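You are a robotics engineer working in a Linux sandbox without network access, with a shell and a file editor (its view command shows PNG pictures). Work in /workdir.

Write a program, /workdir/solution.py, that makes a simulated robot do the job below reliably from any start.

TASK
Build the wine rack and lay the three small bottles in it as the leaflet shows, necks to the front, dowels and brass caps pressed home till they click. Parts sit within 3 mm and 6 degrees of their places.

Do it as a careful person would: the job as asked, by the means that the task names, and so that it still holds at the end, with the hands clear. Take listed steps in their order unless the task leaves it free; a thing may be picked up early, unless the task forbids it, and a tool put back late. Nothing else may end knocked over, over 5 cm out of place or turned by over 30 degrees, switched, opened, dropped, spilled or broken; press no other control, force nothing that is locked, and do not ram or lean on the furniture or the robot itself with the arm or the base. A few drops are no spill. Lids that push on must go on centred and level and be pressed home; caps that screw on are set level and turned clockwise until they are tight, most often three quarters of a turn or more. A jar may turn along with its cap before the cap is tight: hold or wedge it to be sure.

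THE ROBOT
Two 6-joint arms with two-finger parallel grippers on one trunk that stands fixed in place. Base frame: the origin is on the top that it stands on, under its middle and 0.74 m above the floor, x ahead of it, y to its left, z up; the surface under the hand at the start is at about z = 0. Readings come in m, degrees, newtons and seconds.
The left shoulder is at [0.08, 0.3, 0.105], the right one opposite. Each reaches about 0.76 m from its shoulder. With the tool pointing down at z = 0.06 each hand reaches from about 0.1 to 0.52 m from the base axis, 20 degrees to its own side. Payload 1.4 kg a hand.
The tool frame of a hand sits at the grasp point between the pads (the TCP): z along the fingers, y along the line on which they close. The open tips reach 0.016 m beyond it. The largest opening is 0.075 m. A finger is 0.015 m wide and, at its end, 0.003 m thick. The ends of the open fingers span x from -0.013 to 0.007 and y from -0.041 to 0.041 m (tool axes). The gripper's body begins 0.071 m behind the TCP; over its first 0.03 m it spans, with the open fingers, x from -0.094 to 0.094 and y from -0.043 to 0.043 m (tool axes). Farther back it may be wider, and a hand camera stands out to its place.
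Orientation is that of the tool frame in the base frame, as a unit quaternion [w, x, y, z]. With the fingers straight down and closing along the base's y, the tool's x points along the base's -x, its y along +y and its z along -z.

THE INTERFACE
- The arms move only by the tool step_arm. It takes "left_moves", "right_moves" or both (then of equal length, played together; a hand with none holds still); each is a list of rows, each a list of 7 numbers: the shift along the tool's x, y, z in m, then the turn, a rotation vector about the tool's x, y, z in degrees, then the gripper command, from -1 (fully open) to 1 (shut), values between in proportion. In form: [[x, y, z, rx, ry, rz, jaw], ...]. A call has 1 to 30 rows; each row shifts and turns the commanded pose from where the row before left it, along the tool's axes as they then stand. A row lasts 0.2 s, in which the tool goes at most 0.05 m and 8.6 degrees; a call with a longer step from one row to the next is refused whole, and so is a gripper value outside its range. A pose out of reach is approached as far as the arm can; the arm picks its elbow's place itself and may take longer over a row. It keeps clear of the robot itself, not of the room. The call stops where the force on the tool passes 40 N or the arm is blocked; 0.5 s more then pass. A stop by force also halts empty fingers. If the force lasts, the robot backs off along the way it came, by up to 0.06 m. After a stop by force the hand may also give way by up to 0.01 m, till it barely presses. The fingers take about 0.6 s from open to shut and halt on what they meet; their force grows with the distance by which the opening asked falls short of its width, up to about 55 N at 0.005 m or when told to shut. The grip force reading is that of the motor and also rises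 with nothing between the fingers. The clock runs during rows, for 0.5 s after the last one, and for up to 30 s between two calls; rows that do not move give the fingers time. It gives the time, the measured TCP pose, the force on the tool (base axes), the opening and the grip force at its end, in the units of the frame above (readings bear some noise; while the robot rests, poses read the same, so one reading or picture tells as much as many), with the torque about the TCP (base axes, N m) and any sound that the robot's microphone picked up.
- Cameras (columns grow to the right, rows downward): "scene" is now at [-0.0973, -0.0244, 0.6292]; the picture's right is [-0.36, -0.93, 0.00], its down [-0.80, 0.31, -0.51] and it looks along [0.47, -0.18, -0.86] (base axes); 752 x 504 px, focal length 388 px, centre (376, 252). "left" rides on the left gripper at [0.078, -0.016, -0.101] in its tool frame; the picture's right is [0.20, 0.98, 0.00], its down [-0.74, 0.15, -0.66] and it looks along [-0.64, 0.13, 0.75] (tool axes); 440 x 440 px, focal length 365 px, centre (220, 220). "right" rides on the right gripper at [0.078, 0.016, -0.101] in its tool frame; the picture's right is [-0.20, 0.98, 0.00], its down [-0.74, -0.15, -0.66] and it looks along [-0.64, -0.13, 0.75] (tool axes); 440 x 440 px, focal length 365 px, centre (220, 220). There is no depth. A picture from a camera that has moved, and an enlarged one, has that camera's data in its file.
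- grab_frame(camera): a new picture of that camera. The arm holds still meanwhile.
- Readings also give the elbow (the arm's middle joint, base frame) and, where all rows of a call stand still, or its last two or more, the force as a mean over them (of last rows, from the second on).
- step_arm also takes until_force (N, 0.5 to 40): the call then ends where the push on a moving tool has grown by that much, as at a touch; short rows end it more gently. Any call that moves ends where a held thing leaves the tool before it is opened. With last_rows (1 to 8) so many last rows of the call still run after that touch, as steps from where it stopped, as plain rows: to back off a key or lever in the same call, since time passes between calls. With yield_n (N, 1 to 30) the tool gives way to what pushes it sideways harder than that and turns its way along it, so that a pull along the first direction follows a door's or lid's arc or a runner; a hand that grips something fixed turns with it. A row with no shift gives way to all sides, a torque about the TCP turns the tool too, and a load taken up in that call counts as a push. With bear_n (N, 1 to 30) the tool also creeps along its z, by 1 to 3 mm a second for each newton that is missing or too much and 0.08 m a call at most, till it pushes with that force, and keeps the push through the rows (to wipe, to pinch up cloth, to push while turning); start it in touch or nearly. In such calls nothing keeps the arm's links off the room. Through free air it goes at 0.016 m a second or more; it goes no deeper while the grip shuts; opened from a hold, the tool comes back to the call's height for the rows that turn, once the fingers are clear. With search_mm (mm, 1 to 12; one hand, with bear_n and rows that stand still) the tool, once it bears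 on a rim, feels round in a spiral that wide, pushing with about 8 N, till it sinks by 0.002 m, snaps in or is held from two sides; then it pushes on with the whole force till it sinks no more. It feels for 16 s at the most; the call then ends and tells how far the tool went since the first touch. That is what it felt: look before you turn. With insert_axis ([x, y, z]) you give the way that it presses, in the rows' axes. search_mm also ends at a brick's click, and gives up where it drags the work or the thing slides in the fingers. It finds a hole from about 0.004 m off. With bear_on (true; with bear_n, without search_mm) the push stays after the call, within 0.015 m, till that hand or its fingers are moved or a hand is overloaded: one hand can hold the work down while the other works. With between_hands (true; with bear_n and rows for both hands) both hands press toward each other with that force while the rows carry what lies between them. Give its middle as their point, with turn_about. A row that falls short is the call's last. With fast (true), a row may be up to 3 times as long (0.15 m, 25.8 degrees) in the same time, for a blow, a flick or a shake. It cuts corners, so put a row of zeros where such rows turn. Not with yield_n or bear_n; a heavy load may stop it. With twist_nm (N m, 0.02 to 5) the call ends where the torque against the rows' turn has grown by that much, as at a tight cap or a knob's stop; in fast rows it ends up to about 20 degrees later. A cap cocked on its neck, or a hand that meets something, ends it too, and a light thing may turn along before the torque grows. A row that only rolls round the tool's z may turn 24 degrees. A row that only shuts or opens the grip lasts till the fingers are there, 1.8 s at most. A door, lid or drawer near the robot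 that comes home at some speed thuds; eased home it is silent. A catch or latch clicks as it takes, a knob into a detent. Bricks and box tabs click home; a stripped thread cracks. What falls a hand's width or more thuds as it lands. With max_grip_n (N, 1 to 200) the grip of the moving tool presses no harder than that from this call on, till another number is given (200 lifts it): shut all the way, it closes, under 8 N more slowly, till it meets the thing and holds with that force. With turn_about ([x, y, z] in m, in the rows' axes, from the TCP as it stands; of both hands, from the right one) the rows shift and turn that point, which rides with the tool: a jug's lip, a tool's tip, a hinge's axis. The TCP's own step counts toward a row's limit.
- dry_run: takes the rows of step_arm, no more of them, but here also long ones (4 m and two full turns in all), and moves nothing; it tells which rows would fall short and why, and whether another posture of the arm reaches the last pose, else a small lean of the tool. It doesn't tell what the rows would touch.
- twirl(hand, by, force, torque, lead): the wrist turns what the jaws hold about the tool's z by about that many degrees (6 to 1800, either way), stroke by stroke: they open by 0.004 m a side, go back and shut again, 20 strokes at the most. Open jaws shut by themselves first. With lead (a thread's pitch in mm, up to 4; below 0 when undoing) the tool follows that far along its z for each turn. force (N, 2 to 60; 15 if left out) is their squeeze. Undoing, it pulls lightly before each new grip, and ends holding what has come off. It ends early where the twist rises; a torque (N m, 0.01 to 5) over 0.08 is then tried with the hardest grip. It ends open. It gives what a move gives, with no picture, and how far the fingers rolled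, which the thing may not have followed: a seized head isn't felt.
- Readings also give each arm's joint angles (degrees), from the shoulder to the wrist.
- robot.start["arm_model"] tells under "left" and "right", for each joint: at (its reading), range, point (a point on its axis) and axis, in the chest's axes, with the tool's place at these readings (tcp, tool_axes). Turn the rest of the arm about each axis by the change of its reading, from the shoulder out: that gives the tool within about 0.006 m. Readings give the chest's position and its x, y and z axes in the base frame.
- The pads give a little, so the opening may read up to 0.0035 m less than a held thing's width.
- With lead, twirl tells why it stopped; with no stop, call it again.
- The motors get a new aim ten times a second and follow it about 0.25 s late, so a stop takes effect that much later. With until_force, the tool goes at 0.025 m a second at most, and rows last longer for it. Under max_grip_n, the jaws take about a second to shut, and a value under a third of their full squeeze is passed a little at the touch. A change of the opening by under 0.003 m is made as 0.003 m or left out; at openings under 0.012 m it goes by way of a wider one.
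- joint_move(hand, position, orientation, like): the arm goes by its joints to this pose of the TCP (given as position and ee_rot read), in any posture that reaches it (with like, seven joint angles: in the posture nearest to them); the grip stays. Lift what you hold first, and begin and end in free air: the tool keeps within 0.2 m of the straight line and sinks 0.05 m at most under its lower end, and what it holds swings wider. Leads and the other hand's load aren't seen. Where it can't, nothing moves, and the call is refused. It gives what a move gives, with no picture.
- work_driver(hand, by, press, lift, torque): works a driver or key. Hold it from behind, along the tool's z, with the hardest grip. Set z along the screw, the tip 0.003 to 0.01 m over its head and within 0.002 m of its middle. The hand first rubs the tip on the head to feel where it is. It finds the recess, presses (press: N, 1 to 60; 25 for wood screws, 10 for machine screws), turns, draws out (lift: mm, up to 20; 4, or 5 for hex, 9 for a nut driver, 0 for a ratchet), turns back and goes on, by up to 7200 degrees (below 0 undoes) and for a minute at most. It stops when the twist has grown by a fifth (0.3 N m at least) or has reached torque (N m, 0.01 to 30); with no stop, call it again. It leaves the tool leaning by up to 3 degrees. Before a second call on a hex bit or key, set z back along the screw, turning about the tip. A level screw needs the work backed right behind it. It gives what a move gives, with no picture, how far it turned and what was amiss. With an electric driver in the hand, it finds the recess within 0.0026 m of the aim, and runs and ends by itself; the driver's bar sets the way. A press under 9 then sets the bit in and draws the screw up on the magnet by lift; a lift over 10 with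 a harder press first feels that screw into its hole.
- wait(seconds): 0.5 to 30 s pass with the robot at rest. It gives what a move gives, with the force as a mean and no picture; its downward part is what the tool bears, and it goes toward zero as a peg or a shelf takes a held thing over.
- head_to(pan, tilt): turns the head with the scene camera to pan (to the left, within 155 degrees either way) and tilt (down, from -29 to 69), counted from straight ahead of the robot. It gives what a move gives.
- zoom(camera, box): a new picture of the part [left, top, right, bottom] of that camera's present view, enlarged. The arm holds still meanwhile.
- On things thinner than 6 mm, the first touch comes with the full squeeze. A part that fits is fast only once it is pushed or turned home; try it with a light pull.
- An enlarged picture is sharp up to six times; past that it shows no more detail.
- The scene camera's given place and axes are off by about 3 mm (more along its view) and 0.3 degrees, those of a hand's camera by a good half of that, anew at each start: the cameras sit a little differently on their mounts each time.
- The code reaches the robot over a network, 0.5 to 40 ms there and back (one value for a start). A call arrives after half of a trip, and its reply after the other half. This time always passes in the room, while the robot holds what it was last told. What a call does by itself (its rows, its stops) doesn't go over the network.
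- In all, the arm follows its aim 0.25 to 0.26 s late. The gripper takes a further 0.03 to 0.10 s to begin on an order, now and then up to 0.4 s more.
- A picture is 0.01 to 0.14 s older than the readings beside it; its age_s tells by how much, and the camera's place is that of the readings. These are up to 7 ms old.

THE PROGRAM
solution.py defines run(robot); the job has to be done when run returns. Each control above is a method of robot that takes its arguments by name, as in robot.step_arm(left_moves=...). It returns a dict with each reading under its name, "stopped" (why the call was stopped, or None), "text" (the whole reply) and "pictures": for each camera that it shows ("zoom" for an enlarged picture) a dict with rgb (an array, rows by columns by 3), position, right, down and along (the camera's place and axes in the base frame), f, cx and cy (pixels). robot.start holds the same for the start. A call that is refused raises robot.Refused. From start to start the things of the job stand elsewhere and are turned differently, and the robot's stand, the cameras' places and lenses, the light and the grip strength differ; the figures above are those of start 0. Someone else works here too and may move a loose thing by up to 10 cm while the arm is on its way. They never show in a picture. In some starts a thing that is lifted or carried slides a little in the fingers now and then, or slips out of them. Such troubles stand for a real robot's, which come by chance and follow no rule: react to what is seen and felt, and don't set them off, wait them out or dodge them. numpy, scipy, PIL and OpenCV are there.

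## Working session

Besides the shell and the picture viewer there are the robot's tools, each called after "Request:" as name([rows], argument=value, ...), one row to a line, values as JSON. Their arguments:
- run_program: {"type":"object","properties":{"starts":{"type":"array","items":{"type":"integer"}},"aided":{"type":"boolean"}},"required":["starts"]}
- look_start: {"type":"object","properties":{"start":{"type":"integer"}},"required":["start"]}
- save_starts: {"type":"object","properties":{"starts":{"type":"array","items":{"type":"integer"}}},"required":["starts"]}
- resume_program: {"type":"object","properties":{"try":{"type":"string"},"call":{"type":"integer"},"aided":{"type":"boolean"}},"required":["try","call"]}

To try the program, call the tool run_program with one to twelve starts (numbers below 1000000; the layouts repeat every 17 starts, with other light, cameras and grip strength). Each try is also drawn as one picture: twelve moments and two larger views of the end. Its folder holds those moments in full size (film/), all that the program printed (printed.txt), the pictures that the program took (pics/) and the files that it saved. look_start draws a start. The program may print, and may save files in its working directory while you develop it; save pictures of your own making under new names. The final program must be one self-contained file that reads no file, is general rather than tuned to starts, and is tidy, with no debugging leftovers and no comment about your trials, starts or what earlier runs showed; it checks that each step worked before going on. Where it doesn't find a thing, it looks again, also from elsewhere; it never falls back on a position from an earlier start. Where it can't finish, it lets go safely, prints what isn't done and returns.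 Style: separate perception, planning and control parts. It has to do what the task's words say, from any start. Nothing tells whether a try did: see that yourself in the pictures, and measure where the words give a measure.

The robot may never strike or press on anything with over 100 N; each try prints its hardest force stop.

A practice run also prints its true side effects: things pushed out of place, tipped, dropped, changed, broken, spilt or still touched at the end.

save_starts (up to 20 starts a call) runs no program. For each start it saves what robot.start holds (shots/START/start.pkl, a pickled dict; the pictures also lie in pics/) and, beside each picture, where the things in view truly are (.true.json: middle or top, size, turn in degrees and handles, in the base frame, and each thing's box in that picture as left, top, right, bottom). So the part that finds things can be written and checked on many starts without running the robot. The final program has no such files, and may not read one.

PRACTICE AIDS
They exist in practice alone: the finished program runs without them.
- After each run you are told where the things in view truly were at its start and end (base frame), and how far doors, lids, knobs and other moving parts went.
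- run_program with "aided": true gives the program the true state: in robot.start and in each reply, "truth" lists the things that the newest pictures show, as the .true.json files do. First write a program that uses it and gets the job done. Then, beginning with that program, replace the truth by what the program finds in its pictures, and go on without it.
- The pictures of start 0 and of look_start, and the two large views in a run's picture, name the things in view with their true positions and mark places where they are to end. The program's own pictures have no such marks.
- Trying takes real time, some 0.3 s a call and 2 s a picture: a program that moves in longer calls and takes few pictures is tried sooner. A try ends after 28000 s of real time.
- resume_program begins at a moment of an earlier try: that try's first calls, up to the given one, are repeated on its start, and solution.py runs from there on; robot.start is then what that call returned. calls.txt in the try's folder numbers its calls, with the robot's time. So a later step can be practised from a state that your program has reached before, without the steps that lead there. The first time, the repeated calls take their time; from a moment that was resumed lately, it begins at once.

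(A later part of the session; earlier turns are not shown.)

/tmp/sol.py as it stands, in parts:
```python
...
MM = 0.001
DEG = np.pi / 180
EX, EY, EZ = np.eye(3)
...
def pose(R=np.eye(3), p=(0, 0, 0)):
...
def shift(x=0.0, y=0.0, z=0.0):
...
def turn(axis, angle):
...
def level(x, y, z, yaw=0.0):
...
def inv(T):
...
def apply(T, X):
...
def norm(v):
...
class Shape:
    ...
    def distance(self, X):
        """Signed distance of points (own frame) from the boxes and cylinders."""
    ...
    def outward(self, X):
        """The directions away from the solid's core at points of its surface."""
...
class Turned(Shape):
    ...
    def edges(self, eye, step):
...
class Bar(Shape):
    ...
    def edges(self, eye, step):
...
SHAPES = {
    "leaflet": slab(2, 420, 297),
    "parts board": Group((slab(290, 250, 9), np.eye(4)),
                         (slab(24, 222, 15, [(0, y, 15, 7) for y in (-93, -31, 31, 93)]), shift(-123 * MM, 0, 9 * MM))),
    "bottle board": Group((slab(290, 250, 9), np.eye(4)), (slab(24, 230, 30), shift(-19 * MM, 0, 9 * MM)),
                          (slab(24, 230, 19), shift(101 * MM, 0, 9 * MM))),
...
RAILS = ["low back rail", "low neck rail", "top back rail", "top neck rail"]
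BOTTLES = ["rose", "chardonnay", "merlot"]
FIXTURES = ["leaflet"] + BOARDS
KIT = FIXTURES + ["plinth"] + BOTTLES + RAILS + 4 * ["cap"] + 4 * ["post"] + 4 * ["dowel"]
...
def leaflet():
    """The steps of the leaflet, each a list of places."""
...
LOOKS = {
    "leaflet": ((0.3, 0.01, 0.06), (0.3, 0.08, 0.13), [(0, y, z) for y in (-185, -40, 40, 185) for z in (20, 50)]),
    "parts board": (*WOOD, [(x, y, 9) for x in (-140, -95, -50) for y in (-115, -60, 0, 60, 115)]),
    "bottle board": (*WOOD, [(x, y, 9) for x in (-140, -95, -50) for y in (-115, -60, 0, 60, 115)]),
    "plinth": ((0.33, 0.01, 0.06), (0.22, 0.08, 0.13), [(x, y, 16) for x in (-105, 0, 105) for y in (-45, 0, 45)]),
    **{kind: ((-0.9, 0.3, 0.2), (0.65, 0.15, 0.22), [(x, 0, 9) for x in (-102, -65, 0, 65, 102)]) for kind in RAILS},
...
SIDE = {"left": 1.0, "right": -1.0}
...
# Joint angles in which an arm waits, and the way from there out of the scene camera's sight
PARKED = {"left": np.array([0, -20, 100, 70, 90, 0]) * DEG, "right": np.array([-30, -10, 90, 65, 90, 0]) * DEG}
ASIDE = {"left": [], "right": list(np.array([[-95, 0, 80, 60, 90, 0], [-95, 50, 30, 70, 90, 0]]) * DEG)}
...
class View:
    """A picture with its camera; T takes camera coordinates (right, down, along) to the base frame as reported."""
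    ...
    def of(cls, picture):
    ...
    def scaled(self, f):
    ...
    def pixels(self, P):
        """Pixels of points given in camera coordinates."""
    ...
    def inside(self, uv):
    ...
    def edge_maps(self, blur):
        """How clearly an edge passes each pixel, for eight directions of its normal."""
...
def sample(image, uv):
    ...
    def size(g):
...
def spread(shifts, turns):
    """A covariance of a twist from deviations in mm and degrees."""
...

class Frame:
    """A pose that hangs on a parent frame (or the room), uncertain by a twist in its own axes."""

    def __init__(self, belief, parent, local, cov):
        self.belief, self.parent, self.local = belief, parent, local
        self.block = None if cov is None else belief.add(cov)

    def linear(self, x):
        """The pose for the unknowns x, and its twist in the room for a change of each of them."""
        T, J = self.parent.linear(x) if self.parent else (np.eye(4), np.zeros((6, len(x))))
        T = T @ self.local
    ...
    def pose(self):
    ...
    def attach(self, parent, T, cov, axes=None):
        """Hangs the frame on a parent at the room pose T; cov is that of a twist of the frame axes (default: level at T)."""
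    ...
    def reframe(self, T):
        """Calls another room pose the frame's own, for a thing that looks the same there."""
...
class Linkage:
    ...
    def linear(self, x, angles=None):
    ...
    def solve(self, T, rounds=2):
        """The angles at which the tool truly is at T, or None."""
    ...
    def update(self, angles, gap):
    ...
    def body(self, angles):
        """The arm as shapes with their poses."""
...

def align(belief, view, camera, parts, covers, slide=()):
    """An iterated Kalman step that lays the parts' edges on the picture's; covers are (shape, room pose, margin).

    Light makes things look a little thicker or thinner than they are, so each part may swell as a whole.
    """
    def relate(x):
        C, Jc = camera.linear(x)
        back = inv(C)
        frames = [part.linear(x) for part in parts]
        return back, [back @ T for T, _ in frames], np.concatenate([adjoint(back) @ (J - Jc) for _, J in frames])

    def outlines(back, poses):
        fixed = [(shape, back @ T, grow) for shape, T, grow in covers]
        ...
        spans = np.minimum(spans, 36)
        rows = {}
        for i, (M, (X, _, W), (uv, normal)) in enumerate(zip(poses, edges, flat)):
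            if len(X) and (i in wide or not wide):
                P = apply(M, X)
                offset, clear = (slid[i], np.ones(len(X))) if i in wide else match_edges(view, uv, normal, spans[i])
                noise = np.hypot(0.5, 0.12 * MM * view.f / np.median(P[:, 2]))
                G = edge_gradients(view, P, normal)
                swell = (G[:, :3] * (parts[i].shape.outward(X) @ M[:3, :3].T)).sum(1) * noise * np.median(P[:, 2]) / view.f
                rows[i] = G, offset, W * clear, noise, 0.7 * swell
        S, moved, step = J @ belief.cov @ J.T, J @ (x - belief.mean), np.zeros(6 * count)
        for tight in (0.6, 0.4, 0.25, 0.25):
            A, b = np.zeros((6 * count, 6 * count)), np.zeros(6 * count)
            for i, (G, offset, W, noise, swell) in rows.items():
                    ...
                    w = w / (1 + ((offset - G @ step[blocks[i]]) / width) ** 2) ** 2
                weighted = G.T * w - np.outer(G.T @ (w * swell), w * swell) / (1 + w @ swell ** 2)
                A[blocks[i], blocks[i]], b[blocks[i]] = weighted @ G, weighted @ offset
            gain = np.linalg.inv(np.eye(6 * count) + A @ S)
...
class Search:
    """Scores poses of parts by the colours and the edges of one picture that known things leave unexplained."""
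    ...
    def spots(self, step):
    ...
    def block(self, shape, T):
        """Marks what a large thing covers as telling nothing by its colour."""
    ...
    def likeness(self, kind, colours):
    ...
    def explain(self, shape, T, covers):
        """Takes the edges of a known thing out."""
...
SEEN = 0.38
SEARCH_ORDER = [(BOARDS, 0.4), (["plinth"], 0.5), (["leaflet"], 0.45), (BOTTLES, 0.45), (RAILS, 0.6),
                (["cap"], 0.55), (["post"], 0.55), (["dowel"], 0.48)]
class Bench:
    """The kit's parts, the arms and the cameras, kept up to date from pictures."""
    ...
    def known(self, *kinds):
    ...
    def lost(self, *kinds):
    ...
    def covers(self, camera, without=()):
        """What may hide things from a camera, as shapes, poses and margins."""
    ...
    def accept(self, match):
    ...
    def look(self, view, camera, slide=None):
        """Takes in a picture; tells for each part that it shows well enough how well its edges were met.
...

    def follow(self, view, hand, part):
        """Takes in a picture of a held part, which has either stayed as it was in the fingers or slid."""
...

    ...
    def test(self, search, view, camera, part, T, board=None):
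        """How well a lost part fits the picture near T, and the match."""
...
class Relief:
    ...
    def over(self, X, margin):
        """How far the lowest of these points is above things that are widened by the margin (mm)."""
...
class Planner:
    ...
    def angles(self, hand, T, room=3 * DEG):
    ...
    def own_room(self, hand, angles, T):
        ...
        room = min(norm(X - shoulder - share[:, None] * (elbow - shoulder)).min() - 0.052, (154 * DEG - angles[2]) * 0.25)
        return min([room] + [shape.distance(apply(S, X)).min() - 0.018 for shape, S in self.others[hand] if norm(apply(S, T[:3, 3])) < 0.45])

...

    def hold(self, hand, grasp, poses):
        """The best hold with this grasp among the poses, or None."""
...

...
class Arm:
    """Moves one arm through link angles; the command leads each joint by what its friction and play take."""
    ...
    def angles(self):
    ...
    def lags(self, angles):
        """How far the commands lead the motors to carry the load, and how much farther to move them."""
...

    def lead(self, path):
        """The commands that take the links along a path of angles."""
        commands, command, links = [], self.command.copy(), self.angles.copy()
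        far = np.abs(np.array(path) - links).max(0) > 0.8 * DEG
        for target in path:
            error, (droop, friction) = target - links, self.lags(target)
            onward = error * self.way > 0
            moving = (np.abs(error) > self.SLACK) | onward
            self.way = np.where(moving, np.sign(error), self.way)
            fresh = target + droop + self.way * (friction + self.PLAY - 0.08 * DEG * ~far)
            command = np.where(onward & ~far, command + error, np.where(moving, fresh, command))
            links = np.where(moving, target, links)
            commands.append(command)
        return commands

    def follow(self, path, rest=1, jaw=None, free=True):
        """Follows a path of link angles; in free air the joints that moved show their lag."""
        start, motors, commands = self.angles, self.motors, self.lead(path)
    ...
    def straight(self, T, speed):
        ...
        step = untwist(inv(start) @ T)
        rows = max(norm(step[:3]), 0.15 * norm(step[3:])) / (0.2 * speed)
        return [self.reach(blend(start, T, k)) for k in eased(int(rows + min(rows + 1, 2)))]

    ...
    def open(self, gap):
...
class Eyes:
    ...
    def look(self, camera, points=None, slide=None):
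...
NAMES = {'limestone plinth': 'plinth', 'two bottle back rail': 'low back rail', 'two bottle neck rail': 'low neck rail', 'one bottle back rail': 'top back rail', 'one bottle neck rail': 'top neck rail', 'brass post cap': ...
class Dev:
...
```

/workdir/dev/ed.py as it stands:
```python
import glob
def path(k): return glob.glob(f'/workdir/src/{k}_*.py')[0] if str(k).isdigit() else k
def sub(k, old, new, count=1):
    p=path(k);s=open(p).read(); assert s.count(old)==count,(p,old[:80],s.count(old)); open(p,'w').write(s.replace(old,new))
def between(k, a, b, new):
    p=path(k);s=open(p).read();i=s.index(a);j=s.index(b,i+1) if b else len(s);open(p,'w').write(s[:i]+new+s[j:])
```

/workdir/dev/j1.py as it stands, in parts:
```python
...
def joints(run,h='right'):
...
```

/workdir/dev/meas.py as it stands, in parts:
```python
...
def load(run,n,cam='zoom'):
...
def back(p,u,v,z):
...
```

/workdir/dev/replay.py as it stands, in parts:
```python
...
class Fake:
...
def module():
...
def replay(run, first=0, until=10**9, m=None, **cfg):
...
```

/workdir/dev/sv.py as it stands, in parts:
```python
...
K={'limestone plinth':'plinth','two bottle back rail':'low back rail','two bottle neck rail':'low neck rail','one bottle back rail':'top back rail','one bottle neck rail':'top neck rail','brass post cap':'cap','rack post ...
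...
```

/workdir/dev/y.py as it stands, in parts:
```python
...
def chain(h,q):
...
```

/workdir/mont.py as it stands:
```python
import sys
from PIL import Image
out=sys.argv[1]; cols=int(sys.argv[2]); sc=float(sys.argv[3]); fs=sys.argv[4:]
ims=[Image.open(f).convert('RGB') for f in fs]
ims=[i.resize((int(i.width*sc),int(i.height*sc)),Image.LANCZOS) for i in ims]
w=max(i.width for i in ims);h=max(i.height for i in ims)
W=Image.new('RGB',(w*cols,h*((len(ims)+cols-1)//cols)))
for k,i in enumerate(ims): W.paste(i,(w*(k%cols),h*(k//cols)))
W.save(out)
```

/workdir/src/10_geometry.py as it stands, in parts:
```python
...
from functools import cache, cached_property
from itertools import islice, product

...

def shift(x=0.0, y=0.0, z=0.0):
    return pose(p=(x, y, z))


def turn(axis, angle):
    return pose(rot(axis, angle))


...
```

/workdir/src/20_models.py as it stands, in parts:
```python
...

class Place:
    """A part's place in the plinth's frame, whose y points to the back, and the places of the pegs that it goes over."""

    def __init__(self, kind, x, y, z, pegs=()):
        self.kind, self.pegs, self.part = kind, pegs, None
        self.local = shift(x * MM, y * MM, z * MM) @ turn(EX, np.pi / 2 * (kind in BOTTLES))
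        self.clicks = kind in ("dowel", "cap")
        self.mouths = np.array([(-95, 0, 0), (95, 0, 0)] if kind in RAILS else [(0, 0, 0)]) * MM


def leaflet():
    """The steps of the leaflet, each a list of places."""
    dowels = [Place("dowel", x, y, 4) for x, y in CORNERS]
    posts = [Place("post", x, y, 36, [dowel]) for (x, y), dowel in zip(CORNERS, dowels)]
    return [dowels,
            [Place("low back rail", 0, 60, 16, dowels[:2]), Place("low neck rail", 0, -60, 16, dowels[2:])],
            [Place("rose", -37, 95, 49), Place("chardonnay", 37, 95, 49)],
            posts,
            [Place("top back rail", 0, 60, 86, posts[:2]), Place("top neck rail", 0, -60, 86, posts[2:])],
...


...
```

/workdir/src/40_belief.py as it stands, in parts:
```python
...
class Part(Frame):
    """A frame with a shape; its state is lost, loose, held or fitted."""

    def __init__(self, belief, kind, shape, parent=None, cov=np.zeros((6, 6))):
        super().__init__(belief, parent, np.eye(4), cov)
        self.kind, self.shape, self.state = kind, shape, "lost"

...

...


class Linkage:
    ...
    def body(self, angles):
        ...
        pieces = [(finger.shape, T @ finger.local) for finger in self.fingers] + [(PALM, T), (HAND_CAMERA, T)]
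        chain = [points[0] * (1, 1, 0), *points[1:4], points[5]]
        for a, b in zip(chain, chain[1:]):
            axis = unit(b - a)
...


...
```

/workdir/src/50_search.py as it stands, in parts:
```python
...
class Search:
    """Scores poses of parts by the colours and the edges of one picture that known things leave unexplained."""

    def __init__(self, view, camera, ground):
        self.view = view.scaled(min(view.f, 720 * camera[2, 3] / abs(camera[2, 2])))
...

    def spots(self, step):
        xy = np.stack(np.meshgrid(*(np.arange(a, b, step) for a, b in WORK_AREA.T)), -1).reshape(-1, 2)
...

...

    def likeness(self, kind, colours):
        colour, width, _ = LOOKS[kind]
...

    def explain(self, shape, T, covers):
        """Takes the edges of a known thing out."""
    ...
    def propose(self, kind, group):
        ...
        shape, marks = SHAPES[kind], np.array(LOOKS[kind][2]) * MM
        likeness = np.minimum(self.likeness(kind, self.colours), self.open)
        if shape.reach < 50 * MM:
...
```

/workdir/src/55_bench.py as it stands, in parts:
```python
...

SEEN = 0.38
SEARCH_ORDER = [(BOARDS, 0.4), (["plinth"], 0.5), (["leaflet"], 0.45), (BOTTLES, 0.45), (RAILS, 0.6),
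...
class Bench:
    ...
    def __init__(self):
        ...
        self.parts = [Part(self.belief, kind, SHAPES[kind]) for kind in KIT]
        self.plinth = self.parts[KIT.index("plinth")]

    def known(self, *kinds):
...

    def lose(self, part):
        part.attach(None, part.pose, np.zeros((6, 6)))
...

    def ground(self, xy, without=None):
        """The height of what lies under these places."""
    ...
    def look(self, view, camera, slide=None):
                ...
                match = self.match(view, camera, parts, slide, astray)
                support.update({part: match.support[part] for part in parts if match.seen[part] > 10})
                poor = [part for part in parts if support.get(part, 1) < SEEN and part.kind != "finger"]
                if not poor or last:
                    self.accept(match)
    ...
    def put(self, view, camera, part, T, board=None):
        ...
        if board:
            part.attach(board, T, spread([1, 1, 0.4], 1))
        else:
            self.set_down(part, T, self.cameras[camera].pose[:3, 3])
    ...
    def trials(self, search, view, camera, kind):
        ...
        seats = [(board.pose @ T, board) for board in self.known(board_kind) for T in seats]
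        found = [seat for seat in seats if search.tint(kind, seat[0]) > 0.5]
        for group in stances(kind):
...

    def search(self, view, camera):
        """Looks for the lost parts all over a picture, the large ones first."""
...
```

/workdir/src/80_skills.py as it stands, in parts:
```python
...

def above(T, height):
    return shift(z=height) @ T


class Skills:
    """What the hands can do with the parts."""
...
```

```bash
cd /workdir/dev; cat > col.py <<'E'
from lib import *
import json,pickle
from sv import K
np.set_printoptions(precision=2,suppress=True,linewidth=200,sign=' ',floatmode='fixed')
rows={};tabs=[]
for s in list(range(17))+list(range(34,74)):
    st=pickle.load(open(f'/workdir/shots/{s}/start.pkl','rb'));v=View.of(st['pictures']['scene'])
    tr=json.load(open(f'/workdir/shots/{s}/pics/000_scene.true.json'));tr=tr if isinstance(tr,list) else tr['things']
    S=Search(v,v.T,lambda xy:np.zeros(len(xy)))
    tone=cv2.blur(S.view.tone,(3,3));raw=np.dstack([tone.mean(-1),-np.diff(tone,axis=-1)]);table=(raw-S.colours)[0,0];tabs.append(np.r_[s,table])
    for t in tr:
        k=K.get(t['name'],t['name'])
        if k=='plinth': T=level(*t['centre'][:2],0,t.get('yaw',t.get('turn',0))*DEG if 0 else 0);pts=[(0,0,.016),(.04,0,.016),(0,.04,.016),(.04,.04,.016),(-.04,.04,.016)]
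        else: continue
        c=np.median(sample(S.colours,S.view.pixels(apply(S.back@T,pts))),0);rows.setdefault(k,[]).append(np.r_[s,c,table,np.exp(c[0]+table[0])-14])
print(tr[0])
for k,r in rows.items():
    r=np.array(r);print(k);print(r[np.argsort(r[:,-1])][[0,1,2,3,10,20,30,40,45,50,52,53,54,55,56]]);print(r.min(0),r.max(0))
E
python col.py; cd ..; python mont.py pics/m.png 6 0.4 $(for s in $(seq 34 63); do echo shots/$s/pics/000_scene.png; done)
```

```text
{'name': 'limestone plinth', 'centre': [0.246, -0.099, 0.008], 'size': [0.23, 0.16, 0.016], 'yaw': -89.0, 'tilt': 0, 'foot_top_z': [0.0, 0.016], 'box': [366, 250, 467, 314]}
plinth
[[  9.00   0.35   0.03   0.08   4.91   0.02   0.04 178.48]
 [ 71.00   0.31   0.03   0.09   4.99   0.03   0.04 186.01]
 [ 53.00   0.31   0.03   0.09   5.06  -0.00  -0.00 201.02]
 [ 66.00   0.25   0.02   0.09   5.12   0.08   0.07 201.34]
 [ 54.00   0.31   0.02   0.08   5.09   0.03   0.02 207.59]
 [ 52.00   0.27   0.01   0.08   5.18   0.04   0.04 219.43]
 [ 67.00   0.23  -0.04   0.01   5.25   0.07   0.07 225.47]
 [ 72.00   0.31   0.00   0.08   5.22   0.02   0.05 239.12]
 [ 68.00   0.24  -0.05   0.03   5.32   0.06   0.05 245.54]
 [  4.00   0.22  -0.05   0.02   5.35   0.05   0.04 248.96]
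 [ 64.00   0.28   0.02   0.06   5.29  -0.02  -0.01 249.55]
 [ 47.00   0.21  -0.04   0.00   5.36   0.04   0.04 250.12]
 [ 38.00   0.28  -0.00   0.03   5.30   0.00  -0.00 250.29]
 [ 65.00   0.20  -0.06  -0.03   5.39   0.06   0.04 252.75]
 [ 10.00   0.14  -0.09  -0.10   5.45   0.09   0.11 253.93]]
[  0.00   0.14  -0.09  -0.10   4.91  -0.02  -0.01 178.48] [  73.00    0.35    0.03    0.09    5.45    0.09    0.12  253.93]
```

View /workdir/pics/m.png

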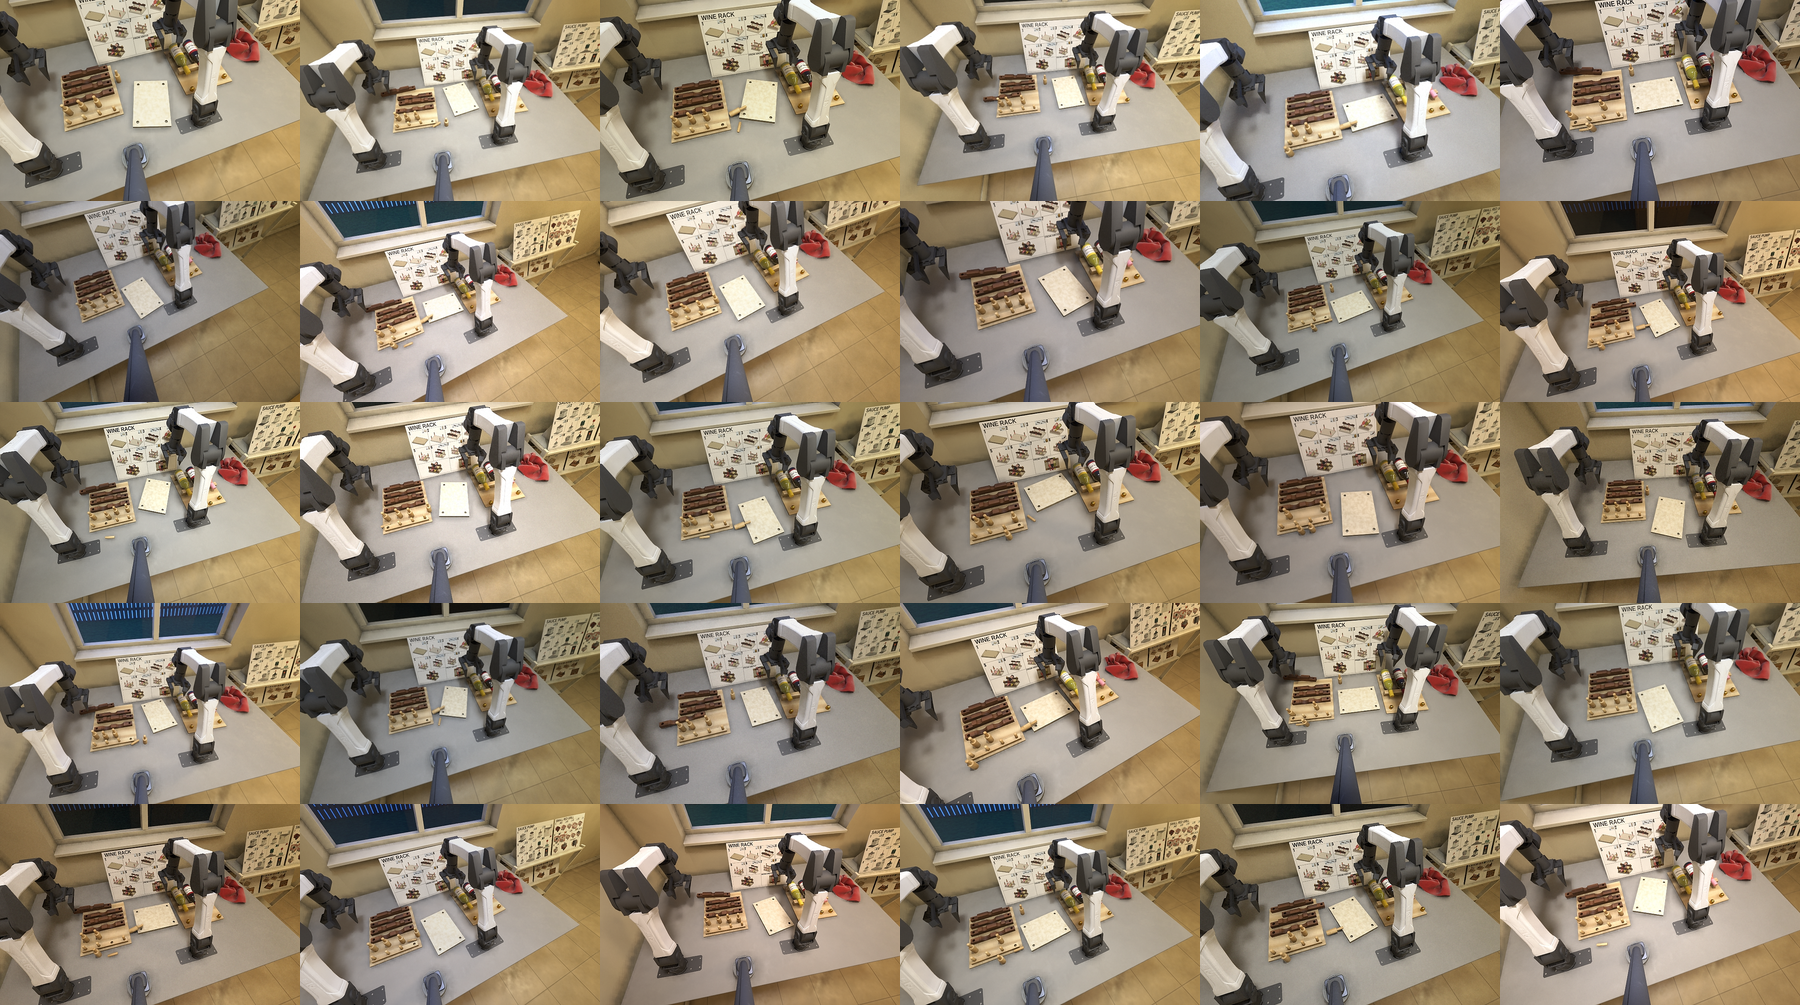

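```bash
cd /workdir/dev; cat > x.py <<'E'
from replay import *
m=module();rec=[]
mt=m.Bench.match
def match(s,view,camera,parts,slide=(),without=()):
    r=mt(s,view,camera,parts,slide,without)
    if len(parts)>2 and not without:
        for p in parts:
            if r.seen[p]>10: rec.append((m.Dev.n,camera,int(view.f),p.kind,p.state,r.support[p],r.seen[p]))
    return r
m.Bench.match=match
replay('016_start7',37,m=m) if os.path.exists('/workdir/runs/016_start7/state037.pkl') else replay('016_start7',min(int(os.path.basename(p)[5:8]) for p in glob.glob('/workdir/runs/016_start7/state*.pkl')),m=m)
for k in sorted({r[3:5] for r in rec}):
    s=np.array([r[5] for r in rec if r[3:5]==k]);print(k,len(s),np.percentile(s,[0,5,25,50]).round(2).tolist())
print([(r[0],r[1][0],r[2],r[3],r[4][0],round(float(r[5]),2),int(r[6])) for r in rec if r[5]<.42])
E
python x.py 2>&1 | tail -32
```

```text
('cap', 'loose') 38 [0.7, 0.76, 0.82, 0.9]
('chardonnay', 'fitted') 30 [0.32, 0.49, 0.73, 0.78]
('chardonnay', 'held') 4 [0.77, 0.77, 0.78, 0.79]
('chardonnay', 'loose') 16 [0.73, 0.74, 0.76, 0.78]
('dowel', 'fitted') 39 [0.56, 0.74, 0.79, 0.84]
('dowel', 'held') 15 [0.55, 0.6, 0.68, 0.74]
('dowel', 'loose') 21 [0.59, 0.65, 0.76, 0.83]
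('finger', 'lost') 208 [0.59, 0.77, 0.87, 0.9]
('leaflet', 'loose') 49 [0.72, 0.83, 0.93, 0.95]
('low back rail', 'fitted') 47 [0.68, 0.73, 0.8, 0.84]
('low back rail', 'held') 4 [0.69, 0.69, 0.7, 0.75]
('low back rail', 'loose') 17 [0.75, 0.78, 0.81, 0.83]
('low neck rail', 'fitted') 26 [0.59, 0.66, 0.79, 0.81]
('low neck rail', 'held') 4 [0.71, 0.72, 0.75, 0.76]
('low neck rail', 'loose') 22 [0.68, 0.73, 0.8, 0.83]
('merlot', 'held') 4 [0.73, 0.73, 0.74, 0.75]
('merlot', 'loose') 36 [0.67, 0.68, 0.75, 0.8]
('parts board', 'loose') 68 [0.48, 0.55, 0.7, 0.78]
('plinth', 'loose') 73 [0.62, 0.73, 0.82, 0.88]
('post', 'fitted') 54 [0.62, 0.71, 0.8, 0.85]
('post', 'held') 18 [0.74, 0.74, 0.81, 0.83]
('post', 'loose') 52 [0.57, 0.7, 0.79, 0.84]
('rose', 'fitted') 37 [0.67, 0.72, 0.78, 0.83]
('rose', 'held') 4 [0.76, 0.77, 0.78, 0.81]
('rose', 'loose') 4 [0.77, 0.77, 0.78, 0.79]
('top back rail', 'fitted') 23 [0.72, 0.74, 0.78, 0.81]
('top back rail', 'held') 4 [0.8, 0.8, 0.81, 0.81]
('top back rail', 'loose') 38 [0.73, 0.74, 0.82, 0.85]
('top neck rail', 'fitted') 11 [0.73, 0.75, 0.79, 0.82]
('top neck rail', 'held') 4 [0.83, 0.83, 0.85, 0.87]
('top neck rail', 'loose') 42 [0.42, 0.56, 0.79, 0.83]
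[(177, 'r', 867, 'bottle board', 'l', 0.37, 28), (372, 'r', 743, 'bottle board', 'l', 0.32, 96), (393, 'r', 364, 'top neck rail', 'l', 0.42, 24), (536, 'r', 364, 'chardonnay', 'f', 0.32, 23), (538, 'r', 364, 'chardonnay', 'f', 0.36, 34)]
```

```bash
cd /workdir/dev; cat > e.py <<'E'
from ed import *
# ---- arm
between(70,'    def lead(','    def follow','''    def lead(self, path):
        """The commands that take the links along a path of angles; a joint that goes a little farther keeps its lead."""
        commands, command, links = [], self.command.copy(), self.angles.copy()
        span, (droop, friction) = np.abs(np.array(path) - links).max(0), self.lags(links)
        taut = (span < 4 * DEG) & (self.way * (command - self.motors - droop) > friction - 0.5 * DEG)
        for target in path:
            error, (droop, friction) = target - links, self.lags(target)
            onward = error * self.way > 0
            moving = (np.abs(error) > self.SLACK) | onward
            self.way = np.where(moving, np.sign(error), self.way)
            fresh = target + droop + self.way * (friction + self.PLAY - 0.08 * DEG * (span < 0.8 * DEG))
            command = np.where(onward & taut, command + error, np.where(moving, fresh, command))
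            links = np.where(moving, target, links)
            commands.append(command)
        return commands

''')
sub(70,'''        rows = max(norm(step[:3]), 0.15 * norm(step[3:])) / (0.2 * speed)
''','''        rows = max(norm(step[:3]), 0.15 * norm(step[3:]), 0.35 * np.abs(self.reach(T) - self.angles)[:3].max()) / (0.2 * speed)
''')
sub(20,'''"left": np.array([0, -20, 100, 70, 90, 0]) * DEG''','''"left": np.array([-25, -20, 100, 70, 90, 0]) * DEG''')
# ---- planner
between(60,'        return min([room] + [shape','    def hold(','''        return min([room] + [shape.distance(apply(S, X)).min() - 0.045 for shape, S in self.others[hand] if norm(apply(S, T[:3, 3])) < 0.5])

    @cached_property
    def others(self):
        return {hand: [(shape, inv(T)) for shape, T in self.bench.linkages[other].body(PARKED[other])[2:]] for hand, other in zip(SIDE, reversed(SIDE))}

''')
# ---- belief: scale nuisance, touch
sub(40,'''    Light makes things look a little thicker or thinner than they are, so each part may swell as a whole.
''','''    Light makes things look a little larger or smaller than they are, so each part may swell and stretch as a whole.
''')
sub(40,'''                swell = (G[:, :3] * (parts[i].shape.outward(X) @ M[:3, :3].T)).sum(1) * noise * np.median(P[:, 2]) / view.f
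                rows[i] = G, offset, W * clear, noise, 0.7 * swell
''','''                shape = parts[i].shape
                growth = np.array([0.7 * noise * np.median(P[:, 2]) / view.f * shape.outward(X),
                                   STRETCH / shape.reach ** 2 * (X - shape.middle)])
                rows[i] = G, offset, W * clear, noise, (G[:, :3] * (growth @ M[:3, :3].T)).sum(-1)
''')
sub(40,'''                weighted = G.T * w - np.outer(G.T @ (w * swell), w * swell) / (1 + w @ swell ** 2)
''','''                weighted = G.T * w - (G.T * w) @ swell.T @ np.linalg.solve(np.eye(2) + (swell * w) @ swell.T, swell * w)
''')
sub(40,'def align(','''STRETCH = 0.7 * MM * 24 * MM


def align(''')
sub(40,'''

class Frame:''','''
    def observe(self, gradient, error, noise):
        """Takes in one measured number that is off by this error from what the mean gives."""
        reach = self.cov @ gradient
        gain = reach / (gradient @ reach + noise ** 2)
        self.mean, self.cov = self.mean + gain * error, self.cov - np.outer(gain, reach)


class Frame:''')
E
python e.py; cat > x.py <<'E'
from replay import *
import sys
for st in (0,0.4,0.8,1.6):
    m=module();m.STRETCH=st*24e-6;rec=[]
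    aim=m.Arm.aim
    def a(s,*x,aim=aim,m=m,**k):
        p=s.load;pl=m.Dev.job.bench.plinth
        if p:
            c=[q for q in m.Dev.truth if m.NAMES.get(q['name'])==p.kind and m.norm(p.middle-q['centre'])<.02];d=[q for q in m.Dev.truth if 'plinth' in q['name']]
            if c and d: rec.append((p.kind[:5],np.round(((p.middle-c[0]['centre'])-(pl.middle-d[0]['centre']))*1e3,1).tolist()))
        return aim(s,*x,**k)
    m.Arm.aim=a
    # replay the log by name, whatever the control code asks
    L=Fake('/workdir/runs/016_start7');print(st);break
E
echo
```

```text
(no output)
```

```bash
cd /workdir/dev; cat > e.py <<'E'
from ed import *
# ---- search
between(50,'    def __init__(self, view, camera, ground):','    def spots','''    BURNT = np.log(14 + 238)

    def __init__(self, view, camera, ground, leniency):
        self.view = view.scaled(min(view.f, 720 * camera[2, 3] / abs(camera[2, 2])))
        self.back, self.ground, self.leniency, self.known = inv(camera), ground, leniency, np.zeros((0, 4))
        self.edges = np.array([cv2.dilate(m, np.ones((3, 3), np.uint8)) for m in self.view.edge_maps(0.8)])
        self.edges[:, [0, -1]] = self.edges[:, :, [0, -1]] = 0.3
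        self.open = np.pad(np.ones(self.view.size[::-1] - 2, np.float32), 1, constant_values=0.3)
        self.tone = cv2.blur(self.view.tone, (3, 3))
        uv = self.view.pixels(apply(self.back, self.spots(12 * MM)))
        tones = sample(self.tone, uv[self.view.inside(uv)])
        colours, warmth = np.c_[tones.mean(1), -np.diff(tones)], tones[:, 0] - tones[:, 2]
        self.table = np.median(colours[(warmth <= np.median(warmth)) & (colours[:, 0] > np.median(colours[:, 0]) - 0.6)], 0)

''')
between(50,'    def likeness','    def explain','''    def likeness(self, kind, tone):
        """How well colours suit a kind of part; a channel that is burnt out may have been brighter."""
        light, red, yellow = np.float32(self.table + LOOKS[kind][0])
        r, g, b = np.moveaxis(tone, -1, 0)
        b = np.where(b > self.BURNT, np.maximum(b, light - (red + 2 * yellow) / 3), b)
        g = np.where(g > self.BURNT, np.maximum(g, b + yellow), g)
        r = np.where(r > self.BURNT, np.maximum(r, g + red), r)
        offs = (r + g + b) / 3 - light, r - g - red, g - b - yellow
        return np.exp(-0.5 * sum(np.square(np.square(off / (width * self.leniency))) for off, width in zip(offs, LOOKS[kind][1])))

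    def tint(self, kind, T):
        """How well the picture's colours suit a part at T."""
        uv = self.view.pixels(apply(self.back @ T, np.array(LOOKS[kind][2]) * MM))
        return self.likeness(kind, sample(self.tone, uv)).mean()

''')
sub(50,'self.likeness(kind, self.colours)','self.likeness(kind, self.tone)')
sub(50,'''leave unexplained."""

    BURNT''','''leave unexplained."""
    BURNT''')
# ---- models
between(20,'class Place:','def leaflet','''class Place:
    """A part's place in the plinth's frame, whose y points to the back, and the places of the pegs that it goes over."""

    def __init__(self, kind, x, y, z, pegs=()):
        self.kind, self.pegs, self.part, self.mends = kind, pegs, None, 0
        self.local = shift(x * MM, y * MM, z * MM) @ turn(EX, np.pi / 2 * (kind in BOTTLES))
        self.clicks = kind in ("dowel", "cap")
        self.mouths = np.array([(-95, 0, 0), (95, 0, 0)] if kind in RAILS else [(0, 0, 0)]) * MM
        self.ends = self.mouths if kind in RAILS else np.outer((0, SHAPES[kind].length), EZ)

    def error(self, T):
        """How far the ends of a part at T in the plinth's frame are aside of their places, and how far above them."""
        orders = (1, -1) if self.kind in ["dowel", *RAILS] else (1,)
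        off = min((apply(T, self.ends[::order]) - apply(self.local, self.ends) for order in orders), key=lambda off: norm(off).sum())
        return norm(off[:, :2]).max(), off[:, 2].max()


''')
# ---- belief
sub(40,'''its state is lost, loose, held or fitted."""''','''its state is lost, loose, held, fitted or built in."""''')
sub(40,'''self.kind, self.shape, self.state = kind, shape, "lost"''','''self.kind, self.shape, self.state, self.clicked = kind, shape, "lost", False''')
# ---- bench
sub(55,'SEEN = 0.38','SEEN, GONE = 0.38, 0.22')
sub(55,'''        self.plinth = self.parts[KIT.index("plinth")]
''','''        self.plinth, self.steps = self.parts[KIT.index("plinth")], leaflet()
        self.plinth.local = turn(EZ, -135 * DEG)
        self.refuted, self.stale = [], False
''')
between(55,'    def lose(','    def ground','''    def free_places(self):
        """The empty places of the first step that has any."""
        return next((free for step in self.steps if (free := [place for place in step if not place.part])), [])

    def fill(self, place, part):
        """Notes a part as being in its place, whereby those of the steps before are built in."""
        place.part, part.state = part, "fitted"
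        for step in takewhile(lambda step: place not in step, self.steps):
            for earlier in step:
                earlier.part.state = "built in"

    def vacate(self, part):
        part.state, part.clicked = "loose", False
        for place in chain(*self.steps):
            if place.part is part:
                place.part = None

    def lose(self, part):
        self.vacate(part)
        part.attach(None, part.pose, np.zeros((6, 6)))
        part.state = "lost"

    def refute(self, part):
        """Notes that a close look did not find a part where it was thought to be."""
        self.stale = True
        if part.state == "loose" and part.kind not in ["plinth", *FIXTURES]:
            self.refuted.append((part.kind, part.middle))
            self.lose(part)

    def touch(self, part, point, support, height):
        """Takes in that a point of one part rests on another at this height in its frame."""
        (A, JA), (B, JB) = part.linear(self.belief.mean), support.linear(self.belief.mean)
        spot = apply(A, point)
        self.belief.observe(np.r_[EZ, np.cross(spot, EZ)] @ (JA - JB), height - apply(inv(B), spot)[2], 0.5 * MM)

''')
sub(55,'''                support.update({part: match.support[part] for part in parts if match.seen[part] > 10})
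''','''                support.update({part: match.support[part] for part in parts if match.seen[part] > 10})
                self.stale |= any(match.support[part] < GONE and match.seen[part] > 25 and part.state == "loose" for part in parts)
''')
sub(55,'''            part.attach(board, T, spread([1, 1, 0.4], 1))
''','''            part.attach(board, T, spread([1, 1, 3], 2) if board is self.plinth else spread([1, 1, 0.4], 1))
''')
sub(55,'''        found = [seat for seat''','''        seats += [(above(plinth.pose @ place.local, height), plinth) for plinth in self.known("plinth")
                  for place in self.free_places() if place.kind == kind for height in (0, 8 * MM)]
        found = [seat for seat''')
between(55,'    def search(self',None,'''    def search(self, view, camera, leniency=1.0):
        """Looks for the lost parts all over a picture, the large ones first."""
        def merit(kind, T, board):
            part = self.lost(kind)[0]
            fit, match = self.test(search, view, camera, part, T, board)
            return fit - 0.15 * sum(other == kind and norm(spot - part.middle) < 12 * MM for other, spot in self.refuted), match

        search, explained = Search(view, self.cameras[camera].pose, self.ground, leniency), []
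        for kinds, least in SEARCH_ORDER:
            if not self.lost(*kinds):
                continue
            search.back = inv(self.cameras[camera].pose)
            for part in self.known():
                if part not in explained:
                    explained.append(part)
                    search.explain(part.shape, part.pose, self.covers(camera, [part]))
                    if part.kind in ["leaflet", *BOTTLES]:
                        search.block(part.shape, part.pose)
            trials = [(kind, *trial) for kind in kinds if self.lost(kind) for trial in self.trials(search, view, camera, kind)]
            merits = [merit(kind, T, board)[0] + 0.1 * bool(board) + 0.05 * T[2, 2] for kind, T, board in trials]
            for index in np.argsort(merits)[::-1]:
                kind = trials[index][0]
                if merits[index] > 0.7 * least and self.lost(kind):
                    fit, match = merit(*trials[index])
                    if fit > least:
                        self.accept(match)
                        self.lost(kind)[0].state = "loose"

    def review(self, view, camera):
        """Drops the parts that a picture does not show where they were, and searches it for all that are lost."""
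        for _ in range(2):
            support, facing = self.look(view, camera), self.plinth.pose[:, 0]
            adrift = self.plinth.state == "lost" or support.get(self.plinth, 1) < SEEN
            for part in self.known():
                least = {"loose": SEEN, "fitted": GONE}.get(part.state, 0)
                if support.get(part, 1) < least and not (adrift and part.parent is self.plinth):
                    self.lose(part)
            for leniency in (1.0, 1.6):
                if self.lost():
                    self.search(view, camera, leniency)
            if facing @ self.plinth.pose[:, 0] < 0:
                self.plinth.reframe(self.plinth.pose @ turn(EZ, np.pi))
            if not adrift or all(part.parent is not self.plinth for part in self.parts):
                break
        self.stale = False


''')
sub(10,'from itertools import islice, product','from itertools import chain, islice, product, takewhile')
sub(10,'''def shift(x=0.0, y=0.0, z=0.0):
    return pose(p=(x, y, z))
''','''def shift(x=0.0, y=0.0, z=0.0):
    return pose(p=(x, y, z))


def above(T, height):
    return shift(z=height) @ T
''')
sub(80,'''def above(T, height):
    return shift(z=height) @ T


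''','')
sub(40,'''        chain = [points[0] * (1, 1, 0), *points[1:4], points[5]]
        for a, b in zip(chain, chain[1:]):''','''        joints = [points[0] * (1, 1, 0), *points[1:4], points[5]]
        for a, b in zip(joints, joints[1:]):''')
E
python e.py; grep -n "chain\b\|above = " ../src/*.py | cut -c1-150; python - <<'E'
from lib import *
import pickle
v=View.of(pickle.load(open('/workdir/shots/41/start.pkl','rb'))['pictures']['scene'])
cv2.imwrite('/workdir/pics/r.png',cv2.resize(v.rgb[...,::-1],None,fx=1.2,fy=1.2))
im=v.rgb.copy()
for y in (.5,.6,.7):
    for x in np.arange(0,.7,.01):
        u=v.pixels(apply(inv(v.T),np.array([x,y,0]))).astype(int);cv2.circle(im,tuple(u.tolist()),1,(255,0,0))
for y in np.arange(-.9,.7,.02):
    for x in (0,.6):
        u=v.pixels(apply(inv(v.T),np.array([x,y,0]))).astype(int);cv2.circle(im,tuple(u.tolist()),1,(0,0,255))
for x in np.arange(0,.7,.02):
    for y in (-.6,-.8):
        u=v.pixels(apply(inv(v.T),np.array([x,y,0]))).astype(int);cv2.circle(im,tuple(u.tolist()),1,(0,128,0))
cv2.imwrite('/workdir/pics/r.png',im[...,::-1])
E
```

```text
../src/10_geometry.py:3:from itertools import chain, islice, product, takewhile
../src/55_bench.py:42:        for place in chain(*self.steps):
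../src/60_plan.py:259:            above = self.angles(hand, pose(rot(unit(across), lean) @ T[:3, :3], T[:3, 3] + 0.025 * len(steps) * EZ))
```

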